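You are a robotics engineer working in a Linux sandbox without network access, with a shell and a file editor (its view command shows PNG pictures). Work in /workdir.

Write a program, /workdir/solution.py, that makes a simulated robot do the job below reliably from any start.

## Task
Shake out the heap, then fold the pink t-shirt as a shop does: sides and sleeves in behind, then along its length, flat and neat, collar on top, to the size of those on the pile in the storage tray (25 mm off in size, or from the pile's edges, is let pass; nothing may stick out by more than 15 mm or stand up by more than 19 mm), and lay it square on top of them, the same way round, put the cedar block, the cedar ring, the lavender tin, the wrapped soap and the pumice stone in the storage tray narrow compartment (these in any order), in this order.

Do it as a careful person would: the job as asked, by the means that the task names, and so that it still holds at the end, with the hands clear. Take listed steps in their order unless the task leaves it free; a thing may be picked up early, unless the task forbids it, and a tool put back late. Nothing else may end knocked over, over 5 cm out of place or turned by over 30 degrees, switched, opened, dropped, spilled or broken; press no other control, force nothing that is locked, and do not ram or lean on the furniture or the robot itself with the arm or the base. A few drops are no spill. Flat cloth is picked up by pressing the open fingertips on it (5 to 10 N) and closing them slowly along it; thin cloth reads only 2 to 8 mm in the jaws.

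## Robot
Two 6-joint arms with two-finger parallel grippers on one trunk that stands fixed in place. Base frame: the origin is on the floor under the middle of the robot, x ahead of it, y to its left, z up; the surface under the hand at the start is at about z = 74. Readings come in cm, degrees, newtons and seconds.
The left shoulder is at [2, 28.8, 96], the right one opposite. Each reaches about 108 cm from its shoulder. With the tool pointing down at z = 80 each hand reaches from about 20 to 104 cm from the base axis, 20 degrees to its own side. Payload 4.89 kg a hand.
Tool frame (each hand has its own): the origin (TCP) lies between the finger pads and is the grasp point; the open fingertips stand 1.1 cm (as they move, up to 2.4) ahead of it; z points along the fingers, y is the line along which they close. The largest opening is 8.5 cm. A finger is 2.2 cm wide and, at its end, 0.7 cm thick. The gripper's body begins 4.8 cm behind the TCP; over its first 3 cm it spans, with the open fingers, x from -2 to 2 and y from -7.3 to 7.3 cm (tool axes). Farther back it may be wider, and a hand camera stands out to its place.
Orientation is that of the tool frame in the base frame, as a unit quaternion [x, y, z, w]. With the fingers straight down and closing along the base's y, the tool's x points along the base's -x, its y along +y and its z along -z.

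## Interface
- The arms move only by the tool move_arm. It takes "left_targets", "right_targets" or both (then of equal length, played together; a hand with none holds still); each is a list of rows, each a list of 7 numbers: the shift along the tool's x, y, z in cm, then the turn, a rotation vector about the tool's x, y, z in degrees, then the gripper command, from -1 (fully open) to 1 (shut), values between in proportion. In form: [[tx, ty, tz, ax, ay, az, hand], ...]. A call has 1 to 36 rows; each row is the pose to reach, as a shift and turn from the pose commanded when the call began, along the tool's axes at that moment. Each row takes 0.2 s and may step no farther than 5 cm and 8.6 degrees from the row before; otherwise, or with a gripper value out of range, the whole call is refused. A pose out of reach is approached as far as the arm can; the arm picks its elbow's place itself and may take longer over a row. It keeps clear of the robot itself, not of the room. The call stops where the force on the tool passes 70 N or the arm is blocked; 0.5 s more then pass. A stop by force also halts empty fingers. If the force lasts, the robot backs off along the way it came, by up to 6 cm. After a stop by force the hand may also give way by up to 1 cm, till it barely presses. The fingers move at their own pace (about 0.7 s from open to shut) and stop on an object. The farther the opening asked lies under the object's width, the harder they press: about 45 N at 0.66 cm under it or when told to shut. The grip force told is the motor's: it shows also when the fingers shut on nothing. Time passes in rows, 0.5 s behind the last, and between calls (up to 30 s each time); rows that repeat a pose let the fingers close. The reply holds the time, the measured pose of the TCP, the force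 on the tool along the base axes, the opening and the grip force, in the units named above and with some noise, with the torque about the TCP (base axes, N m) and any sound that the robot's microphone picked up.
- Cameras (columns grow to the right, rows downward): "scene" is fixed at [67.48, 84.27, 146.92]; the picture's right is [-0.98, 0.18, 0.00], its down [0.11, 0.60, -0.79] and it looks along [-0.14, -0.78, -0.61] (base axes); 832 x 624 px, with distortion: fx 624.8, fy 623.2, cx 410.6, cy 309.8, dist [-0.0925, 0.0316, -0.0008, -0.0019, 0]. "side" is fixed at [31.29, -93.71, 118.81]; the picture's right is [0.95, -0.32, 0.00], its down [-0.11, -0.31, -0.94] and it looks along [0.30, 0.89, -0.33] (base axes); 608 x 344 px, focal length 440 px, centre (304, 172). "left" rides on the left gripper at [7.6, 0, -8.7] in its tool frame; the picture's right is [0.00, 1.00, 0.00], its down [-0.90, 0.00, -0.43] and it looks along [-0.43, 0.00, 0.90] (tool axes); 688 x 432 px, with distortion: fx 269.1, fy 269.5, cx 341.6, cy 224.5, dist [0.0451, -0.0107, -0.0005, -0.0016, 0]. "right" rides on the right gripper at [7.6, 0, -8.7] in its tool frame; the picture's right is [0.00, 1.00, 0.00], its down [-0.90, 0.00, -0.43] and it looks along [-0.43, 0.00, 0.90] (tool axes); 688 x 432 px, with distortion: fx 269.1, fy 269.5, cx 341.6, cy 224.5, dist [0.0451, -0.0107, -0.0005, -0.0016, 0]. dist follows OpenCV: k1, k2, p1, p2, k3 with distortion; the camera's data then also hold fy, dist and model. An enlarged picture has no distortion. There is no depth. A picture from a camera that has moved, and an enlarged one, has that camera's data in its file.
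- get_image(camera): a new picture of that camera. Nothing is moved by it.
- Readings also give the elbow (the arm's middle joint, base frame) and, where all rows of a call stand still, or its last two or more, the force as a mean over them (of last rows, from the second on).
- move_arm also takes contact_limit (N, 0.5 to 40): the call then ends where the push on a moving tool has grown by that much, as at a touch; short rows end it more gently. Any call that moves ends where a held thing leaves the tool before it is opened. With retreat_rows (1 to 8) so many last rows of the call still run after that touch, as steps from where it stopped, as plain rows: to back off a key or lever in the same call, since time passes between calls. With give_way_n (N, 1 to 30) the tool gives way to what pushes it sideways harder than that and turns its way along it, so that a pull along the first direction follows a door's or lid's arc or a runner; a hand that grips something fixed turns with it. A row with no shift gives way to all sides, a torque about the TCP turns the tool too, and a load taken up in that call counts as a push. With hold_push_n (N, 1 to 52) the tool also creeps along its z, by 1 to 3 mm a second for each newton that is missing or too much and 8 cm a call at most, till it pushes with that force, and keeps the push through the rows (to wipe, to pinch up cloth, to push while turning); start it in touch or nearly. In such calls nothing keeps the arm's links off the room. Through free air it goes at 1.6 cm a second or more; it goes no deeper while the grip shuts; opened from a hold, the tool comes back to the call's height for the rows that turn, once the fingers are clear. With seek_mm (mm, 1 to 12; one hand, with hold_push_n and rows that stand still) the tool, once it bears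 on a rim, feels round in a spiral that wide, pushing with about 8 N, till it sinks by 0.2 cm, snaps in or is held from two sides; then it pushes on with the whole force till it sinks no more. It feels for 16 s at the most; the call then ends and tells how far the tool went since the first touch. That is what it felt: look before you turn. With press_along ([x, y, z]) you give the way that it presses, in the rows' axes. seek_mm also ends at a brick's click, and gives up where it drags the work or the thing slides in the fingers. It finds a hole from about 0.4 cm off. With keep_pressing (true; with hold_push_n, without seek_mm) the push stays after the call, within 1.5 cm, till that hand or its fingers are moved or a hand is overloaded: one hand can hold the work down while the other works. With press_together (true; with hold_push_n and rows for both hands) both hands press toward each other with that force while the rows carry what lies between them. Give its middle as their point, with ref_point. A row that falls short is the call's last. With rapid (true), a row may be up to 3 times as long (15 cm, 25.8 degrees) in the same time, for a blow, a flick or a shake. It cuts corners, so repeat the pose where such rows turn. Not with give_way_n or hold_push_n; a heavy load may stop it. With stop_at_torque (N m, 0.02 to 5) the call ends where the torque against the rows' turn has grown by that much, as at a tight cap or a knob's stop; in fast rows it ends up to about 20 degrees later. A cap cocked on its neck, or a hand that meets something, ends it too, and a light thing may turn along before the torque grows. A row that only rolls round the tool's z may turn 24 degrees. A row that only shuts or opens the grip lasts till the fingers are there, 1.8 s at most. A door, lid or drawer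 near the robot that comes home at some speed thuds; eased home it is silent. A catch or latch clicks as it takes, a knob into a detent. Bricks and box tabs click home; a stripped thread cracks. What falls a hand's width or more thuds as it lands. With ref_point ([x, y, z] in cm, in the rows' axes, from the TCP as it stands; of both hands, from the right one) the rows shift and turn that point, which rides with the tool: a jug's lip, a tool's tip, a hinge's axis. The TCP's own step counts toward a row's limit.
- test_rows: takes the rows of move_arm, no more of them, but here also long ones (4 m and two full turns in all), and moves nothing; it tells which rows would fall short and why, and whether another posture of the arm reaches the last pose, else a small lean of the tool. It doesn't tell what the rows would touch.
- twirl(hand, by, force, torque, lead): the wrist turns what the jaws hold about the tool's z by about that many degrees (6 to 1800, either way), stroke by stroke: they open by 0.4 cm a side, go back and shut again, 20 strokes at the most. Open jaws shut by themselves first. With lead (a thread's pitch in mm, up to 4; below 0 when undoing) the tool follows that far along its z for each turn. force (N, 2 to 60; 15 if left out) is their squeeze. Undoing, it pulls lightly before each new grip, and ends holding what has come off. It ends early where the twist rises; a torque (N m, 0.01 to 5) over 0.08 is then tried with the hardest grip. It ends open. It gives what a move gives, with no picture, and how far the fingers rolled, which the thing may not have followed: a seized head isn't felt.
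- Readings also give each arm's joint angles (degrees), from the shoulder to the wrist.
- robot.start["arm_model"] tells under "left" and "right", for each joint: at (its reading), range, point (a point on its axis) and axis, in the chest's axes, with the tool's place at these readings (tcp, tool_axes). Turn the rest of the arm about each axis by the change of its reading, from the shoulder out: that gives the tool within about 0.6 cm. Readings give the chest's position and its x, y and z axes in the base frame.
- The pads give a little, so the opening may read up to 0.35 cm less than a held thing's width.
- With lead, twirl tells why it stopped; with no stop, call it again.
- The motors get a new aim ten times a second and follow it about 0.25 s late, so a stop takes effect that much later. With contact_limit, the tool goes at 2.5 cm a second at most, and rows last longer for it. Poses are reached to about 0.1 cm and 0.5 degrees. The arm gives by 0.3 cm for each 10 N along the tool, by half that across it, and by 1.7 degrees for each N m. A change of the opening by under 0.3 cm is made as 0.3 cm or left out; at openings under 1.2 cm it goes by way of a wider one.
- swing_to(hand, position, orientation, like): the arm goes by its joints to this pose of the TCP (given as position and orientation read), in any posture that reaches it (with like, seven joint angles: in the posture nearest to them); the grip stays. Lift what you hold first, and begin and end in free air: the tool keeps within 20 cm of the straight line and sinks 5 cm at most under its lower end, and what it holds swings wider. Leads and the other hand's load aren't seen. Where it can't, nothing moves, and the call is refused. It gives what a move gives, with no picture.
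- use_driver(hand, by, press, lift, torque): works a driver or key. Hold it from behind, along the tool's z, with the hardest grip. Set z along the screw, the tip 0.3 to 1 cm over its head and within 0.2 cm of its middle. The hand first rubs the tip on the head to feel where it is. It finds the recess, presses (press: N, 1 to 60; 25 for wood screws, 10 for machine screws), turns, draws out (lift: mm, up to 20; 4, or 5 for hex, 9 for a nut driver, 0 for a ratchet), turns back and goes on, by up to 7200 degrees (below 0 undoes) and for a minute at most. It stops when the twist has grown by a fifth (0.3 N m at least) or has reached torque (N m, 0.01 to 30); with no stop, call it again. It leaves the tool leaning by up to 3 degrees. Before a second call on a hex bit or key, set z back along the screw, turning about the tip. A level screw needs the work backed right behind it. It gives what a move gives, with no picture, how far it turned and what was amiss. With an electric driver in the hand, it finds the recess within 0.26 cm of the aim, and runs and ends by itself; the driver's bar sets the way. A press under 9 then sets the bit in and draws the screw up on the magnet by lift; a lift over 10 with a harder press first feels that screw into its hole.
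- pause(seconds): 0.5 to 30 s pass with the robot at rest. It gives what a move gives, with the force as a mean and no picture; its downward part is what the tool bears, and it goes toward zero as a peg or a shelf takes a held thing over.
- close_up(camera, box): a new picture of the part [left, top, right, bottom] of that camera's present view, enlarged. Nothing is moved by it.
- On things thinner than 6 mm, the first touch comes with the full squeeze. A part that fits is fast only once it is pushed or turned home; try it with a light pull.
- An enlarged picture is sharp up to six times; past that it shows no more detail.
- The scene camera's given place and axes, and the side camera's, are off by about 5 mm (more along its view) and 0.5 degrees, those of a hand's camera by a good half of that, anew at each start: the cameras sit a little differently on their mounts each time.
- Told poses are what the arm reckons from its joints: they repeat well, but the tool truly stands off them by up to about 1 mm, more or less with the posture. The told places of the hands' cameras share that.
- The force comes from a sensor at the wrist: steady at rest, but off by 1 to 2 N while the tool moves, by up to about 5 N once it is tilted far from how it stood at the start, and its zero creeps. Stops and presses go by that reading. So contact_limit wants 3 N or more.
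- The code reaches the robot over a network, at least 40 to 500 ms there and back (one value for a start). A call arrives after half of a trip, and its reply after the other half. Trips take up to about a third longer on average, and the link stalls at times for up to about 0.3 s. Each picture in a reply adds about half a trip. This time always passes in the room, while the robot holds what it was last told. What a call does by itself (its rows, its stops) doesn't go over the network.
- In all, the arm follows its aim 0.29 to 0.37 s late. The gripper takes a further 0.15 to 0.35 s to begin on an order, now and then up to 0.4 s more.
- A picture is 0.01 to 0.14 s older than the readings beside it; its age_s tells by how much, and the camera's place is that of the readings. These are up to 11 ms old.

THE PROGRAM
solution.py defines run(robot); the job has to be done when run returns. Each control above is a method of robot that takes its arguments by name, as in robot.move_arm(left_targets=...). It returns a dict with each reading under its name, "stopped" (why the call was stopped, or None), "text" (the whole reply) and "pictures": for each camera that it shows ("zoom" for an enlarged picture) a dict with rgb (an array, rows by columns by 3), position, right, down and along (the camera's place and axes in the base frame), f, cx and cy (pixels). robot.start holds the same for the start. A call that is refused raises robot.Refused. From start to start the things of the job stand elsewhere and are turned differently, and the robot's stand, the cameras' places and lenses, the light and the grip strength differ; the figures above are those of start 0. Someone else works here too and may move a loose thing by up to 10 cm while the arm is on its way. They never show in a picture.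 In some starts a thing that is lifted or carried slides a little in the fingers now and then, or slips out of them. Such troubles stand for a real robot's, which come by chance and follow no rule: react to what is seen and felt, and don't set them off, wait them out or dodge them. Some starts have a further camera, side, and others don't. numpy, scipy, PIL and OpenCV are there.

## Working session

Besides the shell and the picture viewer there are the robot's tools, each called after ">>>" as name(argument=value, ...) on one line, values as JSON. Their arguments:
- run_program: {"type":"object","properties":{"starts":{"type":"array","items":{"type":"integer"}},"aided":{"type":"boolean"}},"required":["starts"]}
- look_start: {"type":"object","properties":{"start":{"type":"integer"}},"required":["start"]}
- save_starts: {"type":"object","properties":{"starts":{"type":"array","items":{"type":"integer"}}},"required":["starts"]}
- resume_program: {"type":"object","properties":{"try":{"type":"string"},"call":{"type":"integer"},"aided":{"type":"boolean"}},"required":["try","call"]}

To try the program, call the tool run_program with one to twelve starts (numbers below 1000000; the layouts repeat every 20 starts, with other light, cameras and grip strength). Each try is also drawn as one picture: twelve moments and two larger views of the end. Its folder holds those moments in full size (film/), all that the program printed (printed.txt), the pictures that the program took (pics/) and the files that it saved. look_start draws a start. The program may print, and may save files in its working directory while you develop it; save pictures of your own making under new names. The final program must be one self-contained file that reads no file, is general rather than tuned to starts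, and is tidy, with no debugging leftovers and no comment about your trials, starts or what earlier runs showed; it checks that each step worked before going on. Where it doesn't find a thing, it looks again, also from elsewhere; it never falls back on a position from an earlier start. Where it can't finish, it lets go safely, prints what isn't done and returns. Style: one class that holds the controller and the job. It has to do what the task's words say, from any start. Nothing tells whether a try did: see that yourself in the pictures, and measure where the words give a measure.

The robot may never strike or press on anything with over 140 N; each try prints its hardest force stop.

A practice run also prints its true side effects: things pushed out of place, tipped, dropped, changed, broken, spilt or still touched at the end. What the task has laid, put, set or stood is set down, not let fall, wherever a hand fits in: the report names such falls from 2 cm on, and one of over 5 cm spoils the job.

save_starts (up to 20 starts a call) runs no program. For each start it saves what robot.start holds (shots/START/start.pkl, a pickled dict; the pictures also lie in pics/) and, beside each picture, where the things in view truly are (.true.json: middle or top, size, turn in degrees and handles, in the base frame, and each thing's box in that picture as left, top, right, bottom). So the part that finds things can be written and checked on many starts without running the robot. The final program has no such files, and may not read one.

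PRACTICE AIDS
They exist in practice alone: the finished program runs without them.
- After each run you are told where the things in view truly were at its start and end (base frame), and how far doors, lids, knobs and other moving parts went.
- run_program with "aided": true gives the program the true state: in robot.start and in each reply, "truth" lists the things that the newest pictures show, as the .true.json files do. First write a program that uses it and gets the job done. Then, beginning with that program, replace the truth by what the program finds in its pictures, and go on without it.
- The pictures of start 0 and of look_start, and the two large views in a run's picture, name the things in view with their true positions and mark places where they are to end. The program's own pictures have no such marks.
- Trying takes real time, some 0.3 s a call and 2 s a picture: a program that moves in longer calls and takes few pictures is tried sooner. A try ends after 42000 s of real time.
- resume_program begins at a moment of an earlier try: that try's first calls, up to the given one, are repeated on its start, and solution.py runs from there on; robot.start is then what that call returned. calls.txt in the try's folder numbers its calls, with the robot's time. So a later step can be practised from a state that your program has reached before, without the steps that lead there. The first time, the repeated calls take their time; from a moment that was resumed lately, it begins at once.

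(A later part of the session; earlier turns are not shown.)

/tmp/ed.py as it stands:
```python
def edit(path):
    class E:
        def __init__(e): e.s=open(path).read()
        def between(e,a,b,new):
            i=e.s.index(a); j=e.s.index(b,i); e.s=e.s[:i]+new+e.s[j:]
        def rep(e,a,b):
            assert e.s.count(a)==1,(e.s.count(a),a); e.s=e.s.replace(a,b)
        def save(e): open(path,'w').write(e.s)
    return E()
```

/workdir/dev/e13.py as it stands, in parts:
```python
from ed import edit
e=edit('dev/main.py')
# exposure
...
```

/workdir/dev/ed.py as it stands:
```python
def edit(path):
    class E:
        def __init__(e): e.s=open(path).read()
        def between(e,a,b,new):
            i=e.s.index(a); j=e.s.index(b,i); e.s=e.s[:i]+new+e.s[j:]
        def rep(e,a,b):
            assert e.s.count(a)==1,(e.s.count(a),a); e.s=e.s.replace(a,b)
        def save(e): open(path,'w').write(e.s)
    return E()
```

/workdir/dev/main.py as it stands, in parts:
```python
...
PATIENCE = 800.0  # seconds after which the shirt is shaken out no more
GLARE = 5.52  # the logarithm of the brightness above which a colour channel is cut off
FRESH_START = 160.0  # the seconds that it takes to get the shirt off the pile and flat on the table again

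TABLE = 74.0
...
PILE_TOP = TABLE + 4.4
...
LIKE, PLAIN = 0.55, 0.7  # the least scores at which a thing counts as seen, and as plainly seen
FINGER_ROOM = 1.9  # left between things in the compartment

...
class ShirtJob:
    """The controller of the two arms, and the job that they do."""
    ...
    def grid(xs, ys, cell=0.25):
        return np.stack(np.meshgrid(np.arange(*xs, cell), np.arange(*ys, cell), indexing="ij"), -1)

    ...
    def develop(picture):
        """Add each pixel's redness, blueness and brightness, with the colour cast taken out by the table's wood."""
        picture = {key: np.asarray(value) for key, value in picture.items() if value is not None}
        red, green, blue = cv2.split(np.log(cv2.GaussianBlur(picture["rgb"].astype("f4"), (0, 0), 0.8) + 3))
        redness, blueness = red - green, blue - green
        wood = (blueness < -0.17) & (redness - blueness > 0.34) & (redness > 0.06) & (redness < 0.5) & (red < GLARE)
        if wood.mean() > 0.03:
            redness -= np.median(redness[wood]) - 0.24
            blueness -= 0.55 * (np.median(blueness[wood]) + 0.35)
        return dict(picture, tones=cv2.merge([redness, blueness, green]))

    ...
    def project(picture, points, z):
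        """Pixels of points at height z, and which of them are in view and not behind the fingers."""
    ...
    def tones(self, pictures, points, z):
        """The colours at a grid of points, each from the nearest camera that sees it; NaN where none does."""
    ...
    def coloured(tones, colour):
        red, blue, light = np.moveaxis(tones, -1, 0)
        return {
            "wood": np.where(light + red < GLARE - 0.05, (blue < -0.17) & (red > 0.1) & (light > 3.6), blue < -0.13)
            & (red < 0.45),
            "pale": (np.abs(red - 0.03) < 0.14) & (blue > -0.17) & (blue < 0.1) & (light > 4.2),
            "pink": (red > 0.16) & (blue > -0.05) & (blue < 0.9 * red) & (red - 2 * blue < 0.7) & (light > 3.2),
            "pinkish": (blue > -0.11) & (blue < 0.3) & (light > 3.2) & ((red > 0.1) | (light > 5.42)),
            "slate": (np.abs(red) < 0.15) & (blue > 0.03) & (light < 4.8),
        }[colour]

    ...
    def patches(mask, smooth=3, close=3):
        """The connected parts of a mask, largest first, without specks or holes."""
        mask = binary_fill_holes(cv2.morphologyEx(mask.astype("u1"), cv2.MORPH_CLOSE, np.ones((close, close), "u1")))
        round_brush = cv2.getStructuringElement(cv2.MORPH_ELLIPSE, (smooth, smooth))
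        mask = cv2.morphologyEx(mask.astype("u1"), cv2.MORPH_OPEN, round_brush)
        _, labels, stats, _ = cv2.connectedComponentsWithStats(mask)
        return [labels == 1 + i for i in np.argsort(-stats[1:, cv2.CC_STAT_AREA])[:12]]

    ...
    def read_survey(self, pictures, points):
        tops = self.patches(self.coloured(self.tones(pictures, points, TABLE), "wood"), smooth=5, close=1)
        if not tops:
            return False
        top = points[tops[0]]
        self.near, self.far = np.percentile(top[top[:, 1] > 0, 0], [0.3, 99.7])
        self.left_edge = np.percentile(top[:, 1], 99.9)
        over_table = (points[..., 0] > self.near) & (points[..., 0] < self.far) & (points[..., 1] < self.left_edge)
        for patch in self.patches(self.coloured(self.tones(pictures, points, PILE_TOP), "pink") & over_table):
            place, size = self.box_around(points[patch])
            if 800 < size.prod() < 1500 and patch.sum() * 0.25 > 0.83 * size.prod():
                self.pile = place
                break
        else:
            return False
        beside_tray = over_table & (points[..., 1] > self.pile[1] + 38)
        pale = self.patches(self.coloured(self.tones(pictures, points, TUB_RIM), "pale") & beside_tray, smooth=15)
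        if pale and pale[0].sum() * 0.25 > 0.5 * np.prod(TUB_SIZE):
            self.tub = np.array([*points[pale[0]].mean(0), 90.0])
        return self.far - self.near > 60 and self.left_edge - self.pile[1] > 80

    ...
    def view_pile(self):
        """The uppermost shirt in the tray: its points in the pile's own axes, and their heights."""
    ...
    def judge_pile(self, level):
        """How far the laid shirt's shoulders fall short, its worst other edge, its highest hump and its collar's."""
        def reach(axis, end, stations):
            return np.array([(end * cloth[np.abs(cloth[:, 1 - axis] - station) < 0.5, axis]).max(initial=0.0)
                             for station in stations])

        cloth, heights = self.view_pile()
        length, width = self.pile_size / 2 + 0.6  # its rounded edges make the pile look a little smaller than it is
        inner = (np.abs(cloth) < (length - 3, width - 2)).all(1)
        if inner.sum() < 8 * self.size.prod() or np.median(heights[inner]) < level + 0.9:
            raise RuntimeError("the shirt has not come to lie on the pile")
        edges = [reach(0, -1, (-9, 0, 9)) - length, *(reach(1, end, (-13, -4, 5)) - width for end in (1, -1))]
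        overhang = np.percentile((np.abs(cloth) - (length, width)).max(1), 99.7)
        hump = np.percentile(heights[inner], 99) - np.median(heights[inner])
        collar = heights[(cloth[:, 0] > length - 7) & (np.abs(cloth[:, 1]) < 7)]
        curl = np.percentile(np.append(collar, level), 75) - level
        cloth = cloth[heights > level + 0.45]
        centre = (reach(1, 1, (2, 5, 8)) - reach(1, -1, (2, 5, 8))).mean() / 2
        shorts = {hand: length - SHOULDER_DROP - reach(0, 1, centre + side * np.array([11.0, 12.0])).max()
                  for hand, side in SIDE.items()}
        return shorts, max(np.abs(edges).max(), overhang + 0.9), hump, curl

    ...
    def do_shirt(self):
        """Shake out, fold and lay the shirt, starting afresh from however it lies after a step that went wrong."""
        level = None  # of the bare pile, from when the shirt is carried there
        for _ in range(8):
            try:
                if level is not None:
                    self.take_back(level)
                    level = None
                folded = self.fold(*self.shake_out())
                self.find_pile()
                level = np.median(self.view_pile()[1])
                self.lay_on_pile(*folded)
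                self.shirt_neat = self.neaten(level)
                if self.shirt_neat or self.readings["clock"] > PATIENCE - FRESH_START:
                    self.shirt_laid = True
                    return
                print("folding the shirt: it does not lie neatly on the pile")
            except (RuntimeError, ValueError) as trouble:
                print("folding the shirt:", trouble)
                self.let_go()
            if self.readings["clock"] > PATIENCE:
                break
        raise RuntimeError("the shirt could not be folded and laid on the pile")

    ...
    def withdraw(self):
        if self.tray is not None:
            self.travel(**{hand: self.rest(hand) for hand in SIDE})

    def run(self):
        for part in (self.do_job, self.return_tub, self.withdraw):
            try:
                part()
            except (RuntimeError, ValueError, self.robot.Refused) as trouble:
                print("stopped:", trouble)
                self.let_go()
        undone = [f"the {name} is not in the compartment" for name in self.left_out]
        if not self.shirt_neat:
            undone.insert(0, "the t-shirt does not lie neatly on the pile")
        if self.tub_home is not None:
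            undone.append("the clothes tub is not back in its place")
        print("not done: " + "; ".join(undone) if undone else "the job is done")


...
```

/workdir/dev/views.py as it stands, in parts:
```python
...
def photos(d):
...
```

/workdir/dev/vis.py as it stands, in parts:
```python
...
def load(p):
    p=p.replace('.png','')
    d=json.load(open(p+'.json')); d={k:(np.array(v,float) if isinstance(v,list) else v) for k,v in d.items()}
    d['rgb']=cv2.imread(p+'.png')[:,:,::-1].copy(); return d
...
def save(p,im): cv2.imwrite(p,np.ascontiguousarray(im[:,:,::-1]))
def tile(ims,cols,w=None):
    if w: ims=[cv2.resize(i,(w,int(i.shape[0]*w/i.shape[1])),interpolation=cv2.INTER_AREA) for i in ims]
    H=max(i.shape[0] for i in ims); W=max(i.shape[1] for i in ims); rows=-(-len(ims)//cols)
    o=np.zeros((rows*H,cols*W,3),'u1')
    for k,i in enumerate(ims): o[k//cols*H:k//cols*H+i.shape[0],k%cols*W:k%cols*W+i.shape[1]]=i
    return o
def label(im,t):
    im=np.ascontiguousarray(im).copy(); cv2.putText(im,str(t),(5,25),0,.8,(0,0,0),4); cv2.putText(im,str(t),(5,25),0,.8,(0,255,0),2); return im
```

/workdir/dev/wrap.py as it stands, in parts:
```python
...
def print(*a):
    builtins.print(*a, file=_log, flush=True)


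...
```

>>> run_program(starts=[1032,1008,1004,1020,1024,1025,1031,1030,1021,147], aided=true)

```text
start 1032: the program ran to its end; ended at 6 s after 6 calls; force stops 0; side effects: none; picture: runs/024_start1032/film.png
truly, at the start (base frame, cm): pink t-shirt middle [52.7, 2.8, 78.4], its own corners (two of the hem, then the upper outer ends) [[43.3, 2.0, 74.3], [53.7, 4.6, 74.2], [44.6, -9.8, 75.2], [45.8, 8.7, 74.1]], the middle of its top edge [63.6, -0.4, 74.4], 12% lying open; cedar block middle [79.1, -31.0, 75.9], turned -86.0 degrees; storage tray narrow compartment top [53.9, -26.6, 74.5], turned -93.0 degrees; cedar ring middle [85.9, -46.0, 75.7], turned -94.0 degrees; lavender tin middle [85.9, -36.0, 76.0], turned -94.0 degrees; wrapped soap middle [79.1, -41.0, 75.9], turned -86.0 degrees; pumice stone middle [79.1, -51.0, 76.2], turned -86.0 degrees; folded pink t-shirt middle [52.8, -47.9, 77.4], turned -92.0 degrees; folded pink t-shirt middle [53.6, -48.0, 75.4], turned -94.0 degrees; storage tray middle [53.1, -43.5, 75.5], turned -93.0 degrees; small board middle [82.5, -41.0, 74.4], turned -90.0 degrees; clothes tub middle [73.4, 27.1, 78.5], turned -87.0 degrees; blue scarf middle [71.9, -77.9, 76.7], its own corners [[78.5, -70.9, 74.4], [62.9, -71.7, 74.4], [63.3, -82.6, 74.4], [81.6, -85.4, 74.6]], 28% lying open; shallow tub middle [71.5, -78.1, 76.5], turned -90.0 degrees
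truly, at the end (base frame, cm): pink t-shirt middle [52.7, 2.8, 78.4], its own corners (two of the hem, then the upper outer ends) [[43.3, 2.0, 74.3], [53.7, 4.6, 74.2], [44.6, -9.8, 75.2], [45.8, 8.7, 74.1]], the middle of its top edge [63.6, -0.4, 74.4], 12% lying open; cedar block middle [79.1, -31.0, 75.9], turned -86.0 degrees; storage tray narrow compartment top [53.9, -26.6, 74.5], turned -93.0 degrees; cedar ring middle [85.9, -46.0, 75.7], turned -94.0 degrees; lavender tin middle [85.9, -36.0, 76.0], turned -94.0 degrees; wrapped soap middle [79.1, -41.0, 75.9], turned -86.0 degrees; pumice stone middle [79.1, -51.0, 76.2], turned -86.0 degrees
EXC IndexError('index -1 is out of bounds for axis 0 with size 0')
clock 5 real 13

start 1008: the program ran to its end; ended at 38 s after 23 calls; force stops 0; side effects: none; picture: runs/024_start1008/film.png
truly, at the start (base frame, cm): pink t-shirt middle [54.3, -1.8, 78.4], its own corners (two of the hem, then the upper outer ends) [[63.7, -1.0, 74.3], [53.3, -3.6, 74.2], [62.4, 10.8, 75.2], [61.2, -7.7, 74.1]], the middle of its top edge [43.4, 1.4, 74.4], 12% lying open; cedar block middle [79.0, -30.9, 75.9], turned -86.0 degrees; storage tray narrow compartment top [53.1, -28.5, 74.5], turned -92.0 degrees; cedar ring middle [85.7, -46.0, 75.7], turned -94.0 degrees; lavender tin middle [85.8, -36.0, 76.0], turned -94.0 degrees; wrapped soap middle [79.0, -40.9, 75.9], turned -86.0 degrees; pumice stone middle [78.9, -50.9, 76.2], turned -86.0 degrees; folded pink t-shirt middle [52.4, -49.8, 77.4], turned -91.0 degrees; folded pink t-shirt middle [53.3, -49.8, 75.4], turned -92.0 degrees; storage tray middle [52.6, -45.5, 75.5], turned -92.0 degrees; clothes tub middle [76.4, 32.2,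 78.5], turned -78.0 degrees; small board middle [82.4, -41.0, 74.4], turned -90.0 degrees
truly, at the end (base frame, cm): pink t-shirt middle [54.3, -1.8, 78.4], its own corners (two of the hem, then the upper outer ends) [[63.7, -1.0, 74.3], [53.3, -3.6, 74.2], [62.4, 10.8, 75.2], [61.2, -7.7, 74.1]], the middle of its top edge [43.4, 1.4, 74.4], 12% lying open; cedar block middle [79.0, -30.9, 75.9], turned -86.0 degrees; storage tray narrow compartment top [53.1, -28.5, 74.5], turned -92.0 degrees; cedar ring middle [85.7, -46.0, 75.7], turned -94.0 degrees; lavender tin middle [85.8, -36.0, 76.0], turned -94.0 degrees; wrapped soap middle [79.0, -40.9, 75.9], turned -86.0 degrees; pumice stone middle [78.9, -50.9, 76.2], turned -86.0 degrees; small board middle [82.4, -41.0, 74.4], turned -90.0 degrees; folded pink t-shirt middle [52.4, -49.8, 77.4], turned -91.0 degrees; storage tray middle [52.6, -45.5, 75.5], turned -92.0 degrees; folded pink t-shirt middle [53.3, -49.8, 75.4], turned -92.0 degrees
S 4 (29.0 107.5 49.0 [52.1 -50.2 -0.9] [35.9 27.4])
tub [76.6 32.3 101.9]
area 407.5 [53.6 -0.2]
level 77.5
things 5
clock 37 real 99

start 1004: the program ran to its end; ended at 30 s after 23 calls; force stops 0; side effects: none; picture: runs/024_start1004/film.png
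truly, at the start (base frame, cm): pink t-shirt middle [52.7, 2.7, 78.4], its own corners (two of the hem, then the upper outer ends) [[43.3, 2.0, 74.3], [53.7, 4.6, 74.2], [44.6, -9.8, 75.2], [45.8, 8.7, 74.1]], the middle of its top edge [63.6, -0.4, 74.4], 12% lying open; cedar block middle [79.1, -31.0, 75.9], turned -86.0 degrees; storage tray narrow compartment top [53.5, -28.9, 74.5], turned -90.0 degrees; cedar ring middle [85.9, -46.0, 75.7], turned -94.0 degrees; lavender tin middle [85.9, -36.0, 76.0], turned -94.0 degrees; wrapped soap middle [79.1, -41.0, 75.9], turned -86.0 degrees; pumice stone middle [79.1, -51.0, 76.2], turned -86.0 degrees; folded pink t-shirt middle [53.2, -50.3, 77.4], turned -90.0 degrees; storage tray middle [53.4, -45.9, 75.5], turned -90.0 degrees; folded pink t-shirt middle [54.1, -50.1, 75.4], turned -91.0 degrees; small board middle [82.5, -41.0, 74.4], turned -90.0 degrees; clothes tub middle [77.5, 32.0, 78.5], turned -100.0 degrees
truly, at the end (base frame, cm): pink t-shirt middle [52.7, 2.7, 78.4], its own corners (two of the hem, then the upper outer ends) [[43.3, 2.0, 74.3], [53.7, 4.6, 74.2], [44.6, -9.8, 75.2], [45.8, 8.7, 74.1]], the middle of its top edge [63.6, -0.4, 74.4], 12% lying open; cedar block middle [79.1, -31.0, 75.9], turned -86.0 degrees; storage tray narrow compartment top [53.5, -28.9, 74.5], turned -90.0 degrees; cedar ring middle [85.9, -46.0, 75.7], turned -94.0 degrees; lavender tin middle [85.9, -36.0, 76.0], turned -94.0 degrees; wrapped soap middle [79.1, -41.0, 75.9], turned -86.0 degrees; pumice stone middle [79.1, -51.0, 76.2], turned -86.0 degrees; small board middle [82.5, -41.0, 74.4], turned -90.0 degrees; folded pink t-shirt middle [53.2, -50.3, 77.4], turned -90.0 degrees; storage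 tray middle [53.4, -45.9, 75.5], turned -90.0 degrees; folded pink t-shirt middle [54.1, -50.1, 75.4], turned -91.0 degrees
S 12 (28.0 107.5 49.0 [53.2 -50.3 0.2] [35.8 27.4])
tub [77.4 31.8 79.4]
area 421.375 [53.2 2.0]
level 78.0
things 5
clock 30 real 77

start 1020: the program ran to its end; ended at 33 s after 23 calls; force stops 0; side effects: none; picture: runs/024_start1020/film.png
truly, at the start (base frame, cm): pink t-shirt middle [47.7, 7.8, 78.4], its own corners (two of the hem, then the upper outer ends) [[38.3, 7.0, 74.3], [48.7, 9.6, 74.2], [39.6, -4.8, 75.2], [40.8, 13.7, 74.1]], the middle of its top edge [58.6, 4.6, 74.4], 12% lying open; cedar block middle [74.1, -26.0, 75.9], turned -86.0 degrees; storage tray narrow compartment top [48.5, -23.5, 74.5], turned -93.0 degrees; cedar ring middle [80.9, -41.0, 75.7], turned -94.0 degrees; lavender tin middle [80.9, -31.0, 76.0], turned -94.0 degrees; wrapped soap middle [74.1, -36.0, 75.9], turned -86.0 degrees; pumice stone middle [74.1, -46.0, 76.2], turned -86.0 degrees; folded pink t-shirt middle [47.3, -44.8, 77.4], turned -92.0 degrees; folded pink t-shirt middle [48.2, -44.9, 75.4], turned -94.0 degrees; storage tray middle [47.6, -40.5, 75.5], turned -93.0 degrees; small board middle [77.5, -36.0, 74.4], turned -90.0 degrees; clothes tub middle [58.3, 32.8, 78.5], turned -94.0 degrees; blue scarf middle [66.9, -72.9, 76.7], its own corners [[73.5, -65.9, 74.4], [57.9, -66.7, 74.4], [58.3, -77.6, 74.4], [76.6, -80.4, 74.6]], 28% lying open; shallow tub middle [66.5, -73.1, 76.5], turned -90.0 degrees
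truly, at the end (base frame, cm): pink t-shirt middle [47.7, 7.8, 78.4], its own corners (two of the hem, then the upper outer ends) [[38.3, 7.0, 74.3], [48.7, 9.6, 74.2], [39.6, -4.8, 75.2], [40.8, 13.7, 74.1]], the middle of its top edge [58.6, 4.6, 74.4], 12% lying open; cedar block middle [74.1, -26.0, 75.9], turned -86.0 degrees; storage tray narrow compartment top [48.5, -23.5, 74.5], turned -93.0 degrees; cedar ring middle [80.9, -41.0, 75.7], turned -94.0 degrees; lavender tin middle [80.9, -31.0, 76.0], turned -94.0 degrees; wrapped soap middle [74.1, -36.0, 75.9], turned -86.0 degrees; pumice stone middle [74.1, -46.0, 76.2], turned -86.0 degrees; small board middle [77.5, -36.0, 74.4], turned -90.0 degrees; folded pink t-shirt middle [47.3, -44.8, 77.4], turned -92.0 degrees; storage tray middle [47.6, -40.5, 75.5], turned -93.0 degrees; folded pink t-shirt middle [48.2, -44.9, 75.4], turned -94.0 degrees
S 1 (24.0 102.5 54.5 [47.2 -44.8 -2.1] [35.9 27.4])
tub [58.2 32.5 85.9]
area 399.4375 [47.8 6.8]
level 78.0
things 5
clock 32 real 91

start 1024: the program ran to its end; ended at 41 s after 23 calls; force stops 0; side effects: none; picture: runs/024_start1024/film.png
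truly, at the start (base frame, cm): pink t-shirt middle [52.7, 2.8, 78.4], its own corners (two of the hem, then the upper outer ends) [[43.3, 2.0, 74.3], [53.7, 4.6, 74.2], [44.6, -9.8, 75.2], [45.8, 8.7, 74.1]], the middle of its top edge [63.6, -0.4, 74.4], 12% lying open; cedar block middle [79.1, -31.0, 75.9], turned -86.0 degrees; storage tray narrow compartment top [53.5, -28.9, 74.5], turned -90.0 degrees; cedar ring middle [85.9, -46.0, 75.7], turned -94.0 degrees; lavender tin middle [85.9, -36.0, 76.0], turned -94.0 degrees; wrapped soap middle [79.1, -41.0, 75.9], turned -86.0 degrees; pumice stone middle [79.1, -51.0, 76.2], turned -86.0 degrees; folded pink t-shirt middle [53.3, -50.2, 77.4], turned -90.0 degrees; storage tray middle [53.4, -45.9, 75.5], turned -90.0 degrees; folded pink t-shirt middle [54.1, -50.0, 75.4], turned -91.0 degrees; clothes tub middle [77.5, 32.0, 78.5], turned -100.0 degrees; small board middle [82.5, -41.0, 74.4], turned -90.0 degrees
truly, at the end (base frame, cm): pink t-shirt middle [52.7, 2.8, 78.4], its own corners (two of the hem, then the upper outer ends) [[43.3, 2.0, 74.3], [53.7, 4.6, 74.2], [44.6, -9.8, 75.2], [45.8, 8.7, 74.1]], the middle of its top edge [63.6, -0.4, 74.4], 12% lying open; cedar block middle [79.1, -31.0, 75.9], turned -86.0 degrees; storage tray narrow compartment top [53.5, -28.9, 74.5], turned -90.0 degrees; cedar ring middle [85.9, -46.0, 75.7], turned -94.0 degrees; lavender tin middle [85.9, -36.0, 76.0], turned -94.0 degrees; wrapped soap middle [79.1, -41.0, 75.9], turned -86.0 degrees; pumice stone middle [79.1, -51.0, 76.2], turned -86.0 degrees; small board middle [82.5, -41.0, 74.4], turned -90.0 degrees; folded pink t-shirt middle [53.3, -50.2, 77.4], turned -90.0 degrees; storage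 tray middle [53.4, -45.9, 75.5], turned -90.0 degrees; folded pink t-shirt middle [54.1, -50.0, 75.4], turned -91.0 degrees
S 9 (29.0 107.5 50.0 [52.9 -50.1 0.4] [36.0 28.0])
tub [77.1 32.1 79.3]
area 434.5 [52.5 2.5]
level 78.0
things 5
clock 40 real 102

start 1025: the program ran to its end; ended at 31 s after 23 calls; force stops 0; side effects: none; picture: runs/024_start1025/film.png
truly, at the start (base frame, cm): pink t-shirt middle [49.3, 3.2, 78.4], its own corners (two of the hem, then the upper outer ends) [[58.7, 4.0, 74.3], [48.3, 1.4, 74.2], [57.4, 15.8, 75.2], [56.2, -2.7, 74.1]], the middle of its top edge [38.4, 6.4, 74.4], 12% lying open; cedar block middle [74.1, -26.0, 75.9], turned -86.0 degrees; storage tray narrow compartment top [47.7, -23.0, 74.5], turned -90.0 degrees; cedar ring middle [80.9, -41.0, 75.7], turned -94.0 degrees; lavender tin middle [80.9, -31.0, 76.0], turned -94.0 degrees; wrapped soap middle [74.1, -36.0, 75.9], turned -86.0 degrees; pumice stone middle [74.1, -46.0, 76.2], turned -86.0 degrees; small board middle [77.5, -36.0, 74.4], turned -90.0 degrees; folded pink t-shirt middle [47.8, -44.3, 77.4], turned -89.0 degrees; folded pink t-shirt middle [48.6, -44.0, 75.4], turned -90.0 degrees; storage tray middle [47.8, -40.0, 75.5], turned -90.0 degrees; clothes tub middle [61.4, 34.1, 78.5], turned -75.0 degrees; blue scarf middle [66.9, -72.9, 76.7], its own corners [[73.5, -65.9, 74.4], [57.9, -66.7, 74.4], [58.3, -77.6, 74.4], [76.6, -80.4, 74.6]], 28% lying open; shallow tub middle [66.5, -73.1, 76.5], turned -90.0 degrees
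truly, at the end (base frame, cm): pink t-shirt middle [49.3, 3.2, 78.4], its own corners (two of the hem, then the upper outer ends) [[58.7, 4.0, 74.3], [48.3, 1.4, 74.2], [57.4, 15.8, 75.2], [56.2, -2.7, 74.1]], the middle of its top edge [38.4, 6.4, 74.4], 12% lying open; cedar block middle [74.1, -26.0, 75.9], turned -86.0 degrees; storage tray narrow compartment top [47.7, -23.0, 74.5], turned -90.0 degrees; cedar ring middle [80.9, -41.0, 75.7], turned -94.0 degrees; lavender tin middle [80.9, -31.0, 76.0], turned -94.0 degrees; wrapped soap middle [74.1, -36.0, 75.9], turned -86.0 degrees; pumice stone middle [74.1, -46.0, 76.2], turned -86.0 degrees; small board middle [77.5, -36.0, 74.4], turned -90.0 degrees; folded pink t-shirt middle [47.8, -44.3, 77.4], turned -89.0 degrees; storage tray middle [47.8, -40.0, 75.5], turned -90.0 degrees; folded pink t-shirt middle [48.6, -44.0, 75.4], turned -90.0 degrees
S 5 (23.5 103.0 55.0 [47.4 -44.5 1.0] [36.0 27.4])
tub [61.2 34.1 105.5]
area 413.1875 [48.7 4.8]
level 78.25
things 5
clock 31 real 88

start 1031: the program ran to its end; ended at 34 s after 23 calls; force stops 0; side effects: none; picture: runs/024_start1031/film.png
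truly, at the start (base frame, cm): pink t-shirt middle [49.3, 8.2, 78.4], its own corners (two of the hem, then the upper outer ends) [[58.7, 9.0, 74.3], [48.3, 6.4, 74.2], [57.4, 20.7, 75.2], [56.2, 2.3, 74.1]], the middle of its top edge [38.4, 11.4, 74.4], 12% lying open; cedar block middle [74.1, -21.0, 75.9], turned -86.0 degrees; storage tray narrow compartment top [45.9, -18.5, 74.5], turned -90.0 degrees; cedar ring middle [80.9, -36.0, 75.7], turned -94.0 degrees; lavender tin middle [80.9, -26.0, 76.0], turned -94.0 degrees; wrapped soap middle [74.1, -31.0, 75.9], turned -86.0 degrees; pumice stone middle [74.1, -41.0, 76.2], turned -86.0 degrees; small board middle [77.5, -31.0, 74.4], turned -90.0 degrees; folded pink t-shirt middle [46.0, -39.9, 77.4], turned -89.0 degrees; folded pink t-shirt middle [46.7, -39.6, 75.4], turned -90.0 degrees; storage tray middle [46.0, -35.5, 75.5], turned -90.0 degrees; clothes tub middle [55.1, 44.1, 78.5], turned -92.0 degrees; blue scarf middle [66.9, -67.9, 76.7], its own corners [[73.5, -60.9, 74.4], [57.9, -61.7, 74.4], [58.3, -72.6, 74.4], [76.5, -75.4, 74.6]], 28% lying open; shallow tub middle [66.5, -68.1, 76.5], turned -90.0 degrees
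truly, at the end (base frame, cm): pink t-shirt middle [49.3, 8.2, 78.4], its own corners (two of the hem, then the upper outer ends) [[58.7, 9.0, 74.3], [48.3, 6.4, 74.2], [57.4, 20.7, 75.2], [56.2, 2.3, 74.1]], the middle of its top edge [38.4, 11.4, 74.4], 12% lying open; cedar block middle [74.1, -21.0, 75.9], turned -86.0 degrees; storage tray narrow compartment top [45.9, -18.5, 74.5], turned -90.0 degrees; cedar ring middle [80.9, -36.0, 75.7], turned -94.0 degrees; lavender tin middle [80.9, -26.0, 76.0], turned -94.0 degrees; wrapped soap middle [74.1, -31.0, 75.9], turned -86.0 degrees; pumice stone middle [74.1, -41.0, 76.2], turned -86.0 degrees; small board middle [77.5, -31.0, 74.4], turned -90.0 degrees; folded pink t-shirt middle [46.0, -39.9, 77.4], turned -89.0 degrees; storage tray middle [46.0, -35.5, 75.5], turned -90.0 degrees; folded pink t-shirt middle [46.7, -39.6, 75.4], turned -90.0 degrees
S 10 (23.0 102.5 59.0 [45.5 -39.9 1.5] [35.9 27.4])
tub [55.2 43.5 87.6]
area 415.5 [48.6 9.9]
level 78.0
things 5
clock 33 real 93

start 1030: the program ran to its end; ended at 30 s after 23 calls; force stops 0; side effects: none; picture: runs/024_start1030/film.png
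truly, at the start (base frame, cm): pink t-shirt middle [49.3, 3.2, 78.4], its own corners (two of the hem, then the upper outer ends) [[58.7, 4.0, 74.3], [48.3, 1.4, 74.2], [57.4, 15.7, 75.2], [56.2, -2.7, 74.1]], the middle of its top edge [38.4, 6.4, 74.4], 12% lying open; cedar block middle [74.1, -26.0, 75.9], turned -86.0 degrees; storage tray narrow compartment top [47.3, -23.9, 74.5], turned -89.0 degrees; cedar ring middle [80.9, -41.0, 75.7], turned -94.0 degrees; lavender tin middle [80.9, -31.0, 76.0], turned -94.0 degrees; wrapped soap middle [74.1, -36.0, 75.9], turned -86.0 degrees; pumice stone middle [74.1, -46.0, 76.2], turned -86.0 degrees; folded pink t-shirt middle [47.5, -45.2, 77.4], turned -88.0 degrees; storage tray middle [47.6, -40.9, 75.5], turned -89.0 degrees; folded pink t-shirt middle [48.2, -44.8, 75.4], turned -90.0 degrees; clothes tub middle [73.4, 34.4, 78.5], turned -108.0 degrees; small board middle [77.5, -36.0, 74.4], turned -90.0 degrees
truly, at the end (base frame, cm): pink t-shirt middle [49.3, 3.2, 78.4], its own corners (two of the hem, then the upper outer ends) [[58.7, 4.0, 74.3], [48.3, 1.4, 74.2], [57.4, 15.7, 75.2], [56.2, -2.7, 74.1]], the middle of its top edge [38.4, 6.4, 74.4], 12% lying open; cedar block middle [74.1, -26.0, 75.9], turned -86.0 degrees; storage tray narrow compartment top [47.3, -23.9, 74.5], turned -89.0 degrees; cedar ring middle [80.9, -41.0, 75.7], turned -94.0 degrees; lavender tin middle [80.9, -31.0, 76.0], turned -94.0 degrees; wrapped soap middle [74.1, -36.0, 75.9], turned -86.0 degrees; pumice stone middle [74.1, -46.0, 76.2], turned -86.0 degrees; small board middle [77.5, -36.0, 74.4], turned -90.0 degrees; folded pink t-shirt middle [47.5, -45.2, 77.4], turned -88.0 degrees; storage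 tray middle [47.6, -40.9, 75.5], turned -89.0 degrees; folded pink t-shirt middle [48.2, -44.8, 75.4], turned -90.0 degrees
S 13 (23.5 103.0 55.0 [46.9 -45.4 1.6] [35.6 27.0])
tub [73.2 34.5 71.7]
area 416.5625 [48.5 4.9]
level 77.5
things 5
clock 30 real 91

start 1021: the program ran to its end; ended at 18 s after 16 calls; force stops 0; side effects: none; picture: runs/024_start1021/film.png
truly, at the start (base frame, cm): pink t-shirt middle [42.7, 12.7, 78.4], its own corners (two of the hem, then the upper outer ends) [[33.3, 12.0, 74.3], [43.7, 14.6, 74.2], [34.6, 0.2, 75.2], [35.8, 18.7, 74.1]], the middle of its top edge [53.6, 9.6, 74.4], 12% lying open; cedar block middle [77.1, -23.0, 75.9], turned -94.0 degrees; storage tray narrow compartment top [45.6, -16.1, 74.5], turned -96.0 degrees; cedar ring middle [81.8, -38.7, 75.7], turned -102.0 degrees; lavender tin middle [83.1, -28.8, 76.0], turned -102.0 degrees; wrapped soap middle [75.7, -32.9, 75.9], turned -94.0 degrees; pumice stone middle [74.4, -42.8, 76.2], turned -94.0 degrees; small board middle [79.1, -33.3, 74.4], turned -98.0 degrees; folded pink t-shirt middle [43.2, -37.3, 77.4], turned -96.0 degrees; clothes tub middle [61.7, 39.1, 78.5], turned -112.0 degrees; storage tray middle [43.7, -33.0, 75.5], turned -96.0 degrees; folded pink t-shirt middle [43.9, -37.8, 75.4], turned -97.0 degrees
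truly, at the end (base frame, cm): pink t-shirt middle [42.7, 12.7, 78.4], its own corners (two of the hem, then the upper outer ends) [[33.3, 12.0, 74.3], [43.7, 14.6, 74.2], [34.6, 0.2, 75.2], [35.8, 18.7, 74.1]], the middle of its top edge [53.6, 9.6, 74.4], 12% lying open; cedar block middle [77.1, -23.0, 75.9], turned -94.0 degrees; storage tray narrow compartment top [45.6, -16.1, 74.5], turned -96.0 degrees; cedar ring middle [81.8, -38.7, 75.7], turned -102.0 degrees; lavender tin middle [83.1, -28.8, 76.0], turned -102.0 degrees; wrapped soap middle [75.7, -32.9, 75.9], turned -94.0 degrees; pumice stone middle [74.4, -42.8, 76.2], turned -94.0 degrees
S 6 (18.5 97.5 59.5 [42.3 -37.2 -5.9] [35.8 27.4])
tub [61.5 39.0 68.5]
area 470.6875 [42.1 13.2]
clock 18 real 46

start 147: the program ran to its end; ended at 33 s after 23 calls; force stops 0; side effects: none; picture: runs/024_start147/film.png
truly, at the start (base frame, cm): pink t-shirt middle [49.3, -6.8, 78.4], its own corners (two of the hem, then the upper outer ends) [[58.7, -6.0, 74.3], [48.3, -8.6, 74.2], [57.4, 5.8, 75.2], [56.2, -12.7, 74.1]], the middle of its top edge [38.4, -3.6, 74.4], 12% lying open; cedar block middle [78.6, -37.0, 75.9], turned -100.0 degrees; storage tray narrow compartment top [47.8, -33.4, 74.5], turned -92.0 degrees; cedar ring middle [81.7, -53.2, 75.7], turned -108.0 degrees; lavender tin middle [84.1, -43.4, 76.0], turned -108.0 degrees; wrapped soap middle [76.3, -46.7, 75.9], turned -100.0 degrees; pumice stone middle [73.9, -56.4, 76.2], turned -100.0 degrees; folded pink t-shirt middle [47.1, -54.7, 77.4], turned -91.0 degrees; folded pink t-shirt middle [47.9, -54.7, 75.4], turned -93.0 degrees; storage tray middle [47.3, -50.4, 75.5], turned -92.0 degrees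; clothes tub middle [59.8, 20.5, 78.5], turned -93.0 degrees
truly, at the end (base frame, cm): pink t-shirt middle [49.3, -6.8, 78.4], its own corners (two of the hem, then the upper outer ends) [[58.7, -6.0, 74.3], [48.3, -8.6, 74.2], [57.4, 5.8, 75.2], [56.2, -12.7, 74.1]], the middle of its top edge [38.4, -3.6, 74.4], 12% lying open; cedar block middle [78.6, -37.0, 75.9], turned -100.0 degrees; storage tray narrow compartment top [47.8, -33.4, 74.5], turned -92.0 degrees; cedar ring middle [81.7, -53.2, 75.7], turned -108.0 degrees; lavender tin middle [84.1, -43.4, 76.0], turned -108.0 degrees; wrapped soap middle [76.3, -46.7, 75.9], turned -100.0 degrees; pumice stone middle [73.9, -56.4, 76.2], turned -100.0 degrees; small board middle [79.6, -47.5, 74.4], turned -104.0 degrees; folded pink t-shirt middle [47.1, -54.7, 77.4], turned -91.0 degrees; storage tray middle [47.3, -50.4, 75.5], turned -92.0 degrees; folded pink t-shirt middle [47.9, -54.7, 75.4], turned -93.0 degrees
S 19 (23.0 102.5 43.5 [47.3 -54.6 -0.4] [35.7 27.4])
tub [60.4 20.3 87.2]
area 400.125 [49.3 -5.0]
level 77.5
things 5
clock 33 real 96
```

```bash
cd /workdir; export PYTHONPATH=$PYTHONPATH:dev; tail -n 12 runs/024_start1021/log.txt | cut -c1-220; tail -n 8 runs/024_start1032/log.txt | cut -c1-200; cat > dev/t31.py <<'EOF'
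from cases import *
from main import *
def pic(J,p): return dict(J.develop({a:b for a,b in load(p).items() if not isinstance(b,str)}),shut=False)
d='runs/'+sys.argv[1]; J=main.ShirtJob.__new__(main.ShirtJob); J.holding=set(); J.tub=None
PP=photos(d); P=[pic(J,p[1]) for p in PP if p[0]=='survey']
points=J.grid((5,125),(-100,85),.5)
t=J.tones(P,points,TABLE); t2=J.tones(P,points,PILE_TOP)
m=np.dstack([J.coloured(t2,'pink'),J.coloured(t,'wood'),J.coloured(t2,'pale')]).astype('u1')*255
ims=[cv2.resize(m[::-1,::-1],(688,432),interpolation=0)]+[p['rgb'] for p in P[:3]]
for q in P:
    out=[]
    for xy in ((35,25),(40,40),(80,0),(35,-15),(95,-30)):
        u,v,s=J.project(q,np.array([xy],float),74.)
        if s[0]: out.append(f"{xy}:{q['rgb'][int(v[0]),int(u[0])]}{q['tones'][int(v[0]),int(u[0])].round(2)}")
    print(*out)
save('dev/o.png',tile(ims,2))
EOF
python3 dev/t31.py 024_start1032
```

```text
> view_cloth () 
   31s c12.0 #11 n7   | l [48.5 44.6 116.8 -90.1 -0.2 0.0] e0.1 F[0.5 0.0 0.0] w8.51 g0 | r [48.4 5.8 116.8 90.2 -0.2 0.1] e0.1 F[0.2 0.1 0.1] w8.51 g0 
   photo #12 left
   photo #13 right
< view_cloth (<(348, 363)> <(348, 363, 2)> {left:pic right:pic}) 
   39s c14.4 #14 n5   | l [48.1 70.2 116.1 -90.2 0.2 0.1] e0.1 F[0.3 -0.4 -0.2] w8.51 g0 
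> view_pile () 
   44s c16.7 #15 n8  stopped in row 8 (left hand): the arm was blocked (arm near the other  | l [48.0 21.3 116.1 -90.1 0.2 1.1] e11.1 F[0.2 -1.6 0.4] w8.51 g0 | r [48.5 5.6 121.7 90.0 -0.1 0.1] e1.2 F[0.2 -1.3 -0.5] w8.5
stopped: the arm was stopped (stopped in row 8 (left hand): the arm was blocked (arm near the other arm); the commanded pose is now the measured one)
> let_go () 
   46s c17.8 #16 n2   | l [48.0 21.6 116.1 -90.0 0.2 1.1] e0.3 F[0.4 0.1 0.3] w8.51 g0 | r [48.5 5.8 121.7 90.0 -0.2 0.1] e0.2 F[-0.2 0.3 -0.1] w8.51 g0 
not done: the t-shirt does not lie neatly on the pile; the cedar block is not in the compartment; the wrapped soap is not in the compartment; the pumice stone is not in the compartment; the cedar ring is not in the compa
    ...<2 lines>...
                       out=out,
                       weights=wgt)
    slices_having_nans = np.isnan(arr[-1, ...])
                                  ~~~^^^^^^^^^
IndexError: index -1 is out of bounds for axis 0 with size 0

(35, 25):[254 205 150][ 0.15 -0.3   5.34] (40, 40):[255 211 162][ 0.13 -0.27  5.36] (80, 0):[255 218 152][ 0.1  -0.34  5.39] (35, -15):[247 193 129][ 0.19 -0.37  5.28]
(35, 25):[217 165 112][ 0.21 -0.38  5.13] (40, 40):[211 158 104][ 0.23 -0.39  5.08] (80, 0):[223 178 132][ 0.16 -0.29  5.21] (35, -15):[221 173 124][ 0.19 -0.32  5.16] (95, -30):[163 113  75][ 0.31 -0.39  4.74]
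(35, 25):[255 231 168][ 0.   -0.3   5.46] (40, 40):[255 228 168][ 0.02 -0.29  5.44] (80, 0):[255 243 173][-0.04 -0.33  5.5 ] (35, -15):[251 221 154][ 0.03 -0.34  5.42]
(35, 25):[219 166 111][ 0.22 -0.39  5.13] (80, 0):[221 180 131][ 0.15 -0.3   5.22] (35, -15):[221 174 122][ 0.19 -0.34  5.16] (95, -30):[165 117  80][ 0.29 -0.36  4.77]
```

View /workdir/dev/o.png

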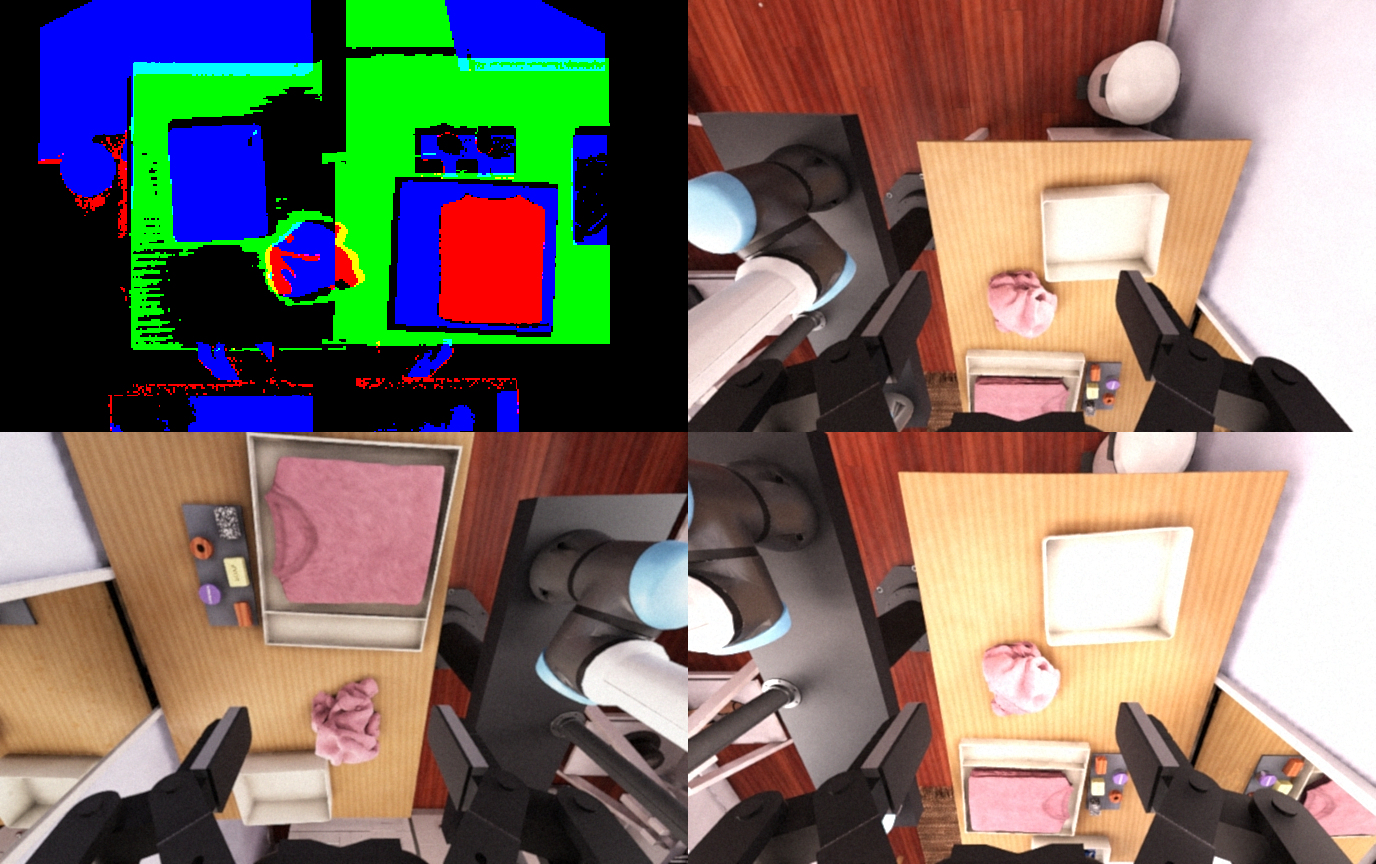

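```bash
cd /workdir; export PYTHONPATH=$PYTHONPATH:dev; cat > dev/e14.py <<'EOF'
from ed import edit
e=edit('dev/main.py')
e.rep(" & (red < GLARE)\n","\n")
e.rep('''            "wood": np.where(light + red < GLARE - 0.05, (blue < -0.17) & (red > 0.1) & (light > 3.6), blue < -0.13)
            & (red < 0.45),
''','''            "wood": np.where(light > GLARE, blue < -0.13, (blue < -0.17) & (red > 0.1) & (red < 0.45) & (light > 3.6)),
''')
e.rep('''GLARE = 5.52  # the logarithm of the brightness above which a colour channel is cut off
''','')
e.rep('''FINGER_ROOM = 1.9''','''GLARE = 5.28  # the brightness, as a logarithm, above which a picture no longer shows how red the wood is
FINGER_ROOM = 1.9''')
e.rep('''        if not tops:
            return False
''','''        if not tops or points[tops[0]][:, 1].max() < 20:
            return False
''')
e.rep('''        cloth, heights = self.view_pile()
        inner = (np.abs(cloth) < self.pile_size''','''        self.withdraw()
        cloth, heights = self.view_pile()
        inner = (np.abs(cloth) < self.pile_size''')
e.rep("except (RuntimeError, ValueError) as trouble","except (RuntimeError, ValueError, IndexError) as trouble")
e.rep("except (RuntimeError, ValueError, self.robot.Refused)","except (RuntimeError, ValueError, IndexError, self.robot.Refused)")
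e.save()
EOF
python3 dev/e14.py; awk 'length>120{print FILENAME": "FNR}' dev/main.py; cat > dev/t32.py <<'EOF'
from cases import *
from main import *
import glob
def pic(J,p): return dict(J.develop({a:b for a,b in load(p).items() if not isinstance(b,str)}),shut=False)
ims=[]
for d in sorted(glob.glob('runs/024*')):
    J=main.ShirtJob.__new__(main.ShirtJob); J.holding=set(); J.tub=None; J.near=J.far=J.left_edge=J.pile=None
    PP=photos(d); P=[pic(J,p[1]) for p in PP if p[0]=='survey']
    points=J.grid((5,125),(-100,85),.5)
    print(d,len(P),J.read_survey(P,points),J.near,J.far,J.left_edge,np.round(J.tub,1))
    t=J.tones(P,points,TABLE)
    m=np.dstack([J.coloured(t,'pink')*255|J.coloured(t,'pinkish')*110,J.coloured(t,'wood')*255,J.coloured(t,'pale')*255]).astype('u1')
    ims.append(label(cv2.resize(m[::-1,::-1],(370,240),interpolation=0),d[-4:]))
save('dev/o.png',tile(ims,4))
EOF
python3 dev/t32.py
```

```text
runs/024_start1004 4 True 28.0 107.5 49.0 [76.5 31.9 90. ]
runs/024_start1008 4 True 29.0 107.5 49.0 [76.  32.3 90. ]
runs/024_start1020 4 True 24.0 102.5 54.5 [58.1 32.9 90. ]
runs/024_start1021 4 True 18.5 97.5 59.5 [61.5 39.5 90. ]
runs/024_start1024 4 True 29.0 107.5 50.0 [76.8 32.3 90. ]
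runs/024_start1025 4 True 23.5 103.0 55.0 [61.3 34.3 90. ]
runs/024_start1030 4 True 23.5 103.0 55.0 [73.2 35.2 90. ]
runs/024_start1031 4 True 23.0 102.5 59.0 [54.5 44.1 90. ]
runs/024_start1032 4 True 28.0 107.0 49.5 [72.6 27.3 90. ]
runs/024_start147 4 True 23.0 102.5 43.5 [59.4 20.3 90. ]
```

View /workdir/dev/o.png

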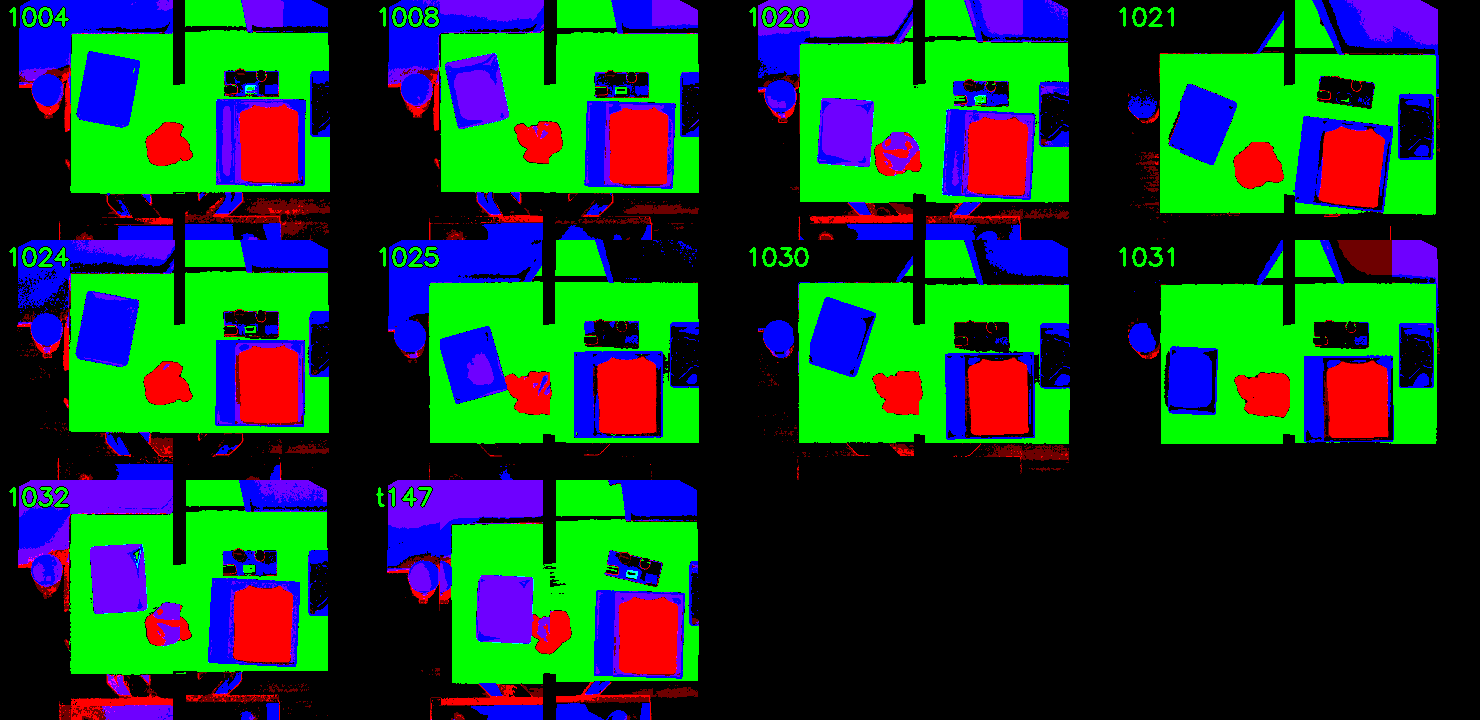

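```bash
cd /workdir; export PYTHONPATH=$PYTHONPATH:dev; cat > dev/e15.py <<'EOF'
from ed import edit
e=edit('dev/main.py')
e.between('''        tops = self.patches(self.coloured(self.tones(pictures, points, TABLE), "wood")''','''        self.left_edge = np.percentile''','''        wood = self.coloured(self.tones(pictures, points, TABLE), "wood")
        tops = self.patches(wood & (points[..., 1] > 0), smooth=5, close=1)
        if not tops:
            return False
        top = points[tops[0]]
        self.near, self.far = np.percentile(top[:, 0], [0.3, 99.7])
''')
e.rep("np.percentile(top[:, 1], 99.9)","np.percentile(top[:, 1], 99.75)")
e.save()
EOF
python3 dev/e15.py; python3 dev/t32.py; awk 'length>120{print FILENAME": "FNR}' dev/main.py; cp dev/main.py dev/main_v11.py; cat dev/main.py dev/wrap.py dev/x9.py > solution.py; (python3 dev/mock.py 9 > /tmp/m7.txt 2>&1 &  python3 dev/mock.py 16 > /tmp/m12.txt 2>&1; wait); tail -n 15 /tmp/m7.txt /tmp/m12.txt | cut -c1-200
```

```text
runs/024_start1004 4 True 28.0 107.5 49.0 [76.5 31.9 90. ]
runs/024_start1008 4 True 29.0 107.5 49.0 [76.  32.3 90. ]
runs/024_start1020 4 True 24.0 102.5 54.5 [58.1 32.9 90. ]
runs/024_start1021 4 True 18.5 97.5 59.5 [61.5 39.5 90. ]
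runs/024_start1024 4 True 29.0 107.5 50.0 [76.8 32.3 90. ]
runs/024_start1025 4 True 23.5 103.5 55.0 [61.3 34.3 90. ]
runs/024_start1030 4 True 23.5 103.0 55.0 [73.2 35.2 90. ]
runs/024_start1031 4 True 23.0 102.5 59.0 [54.5 44.1 90. ]
runs/024_start1032 4 True 28.0 107.0 49.5 [72.6 27.3 90. ]
runs/024_start147 4 True 23.0 102.5 44.0 [59.4 20.3 90. ]
==> /tmp/m7.txt <==
good True 312
clock 443 real 73
time 443.1999999999992

==> /tmp/m12.txt <==
good True 304
clock 438 real 75
time 437.9999999999993
```

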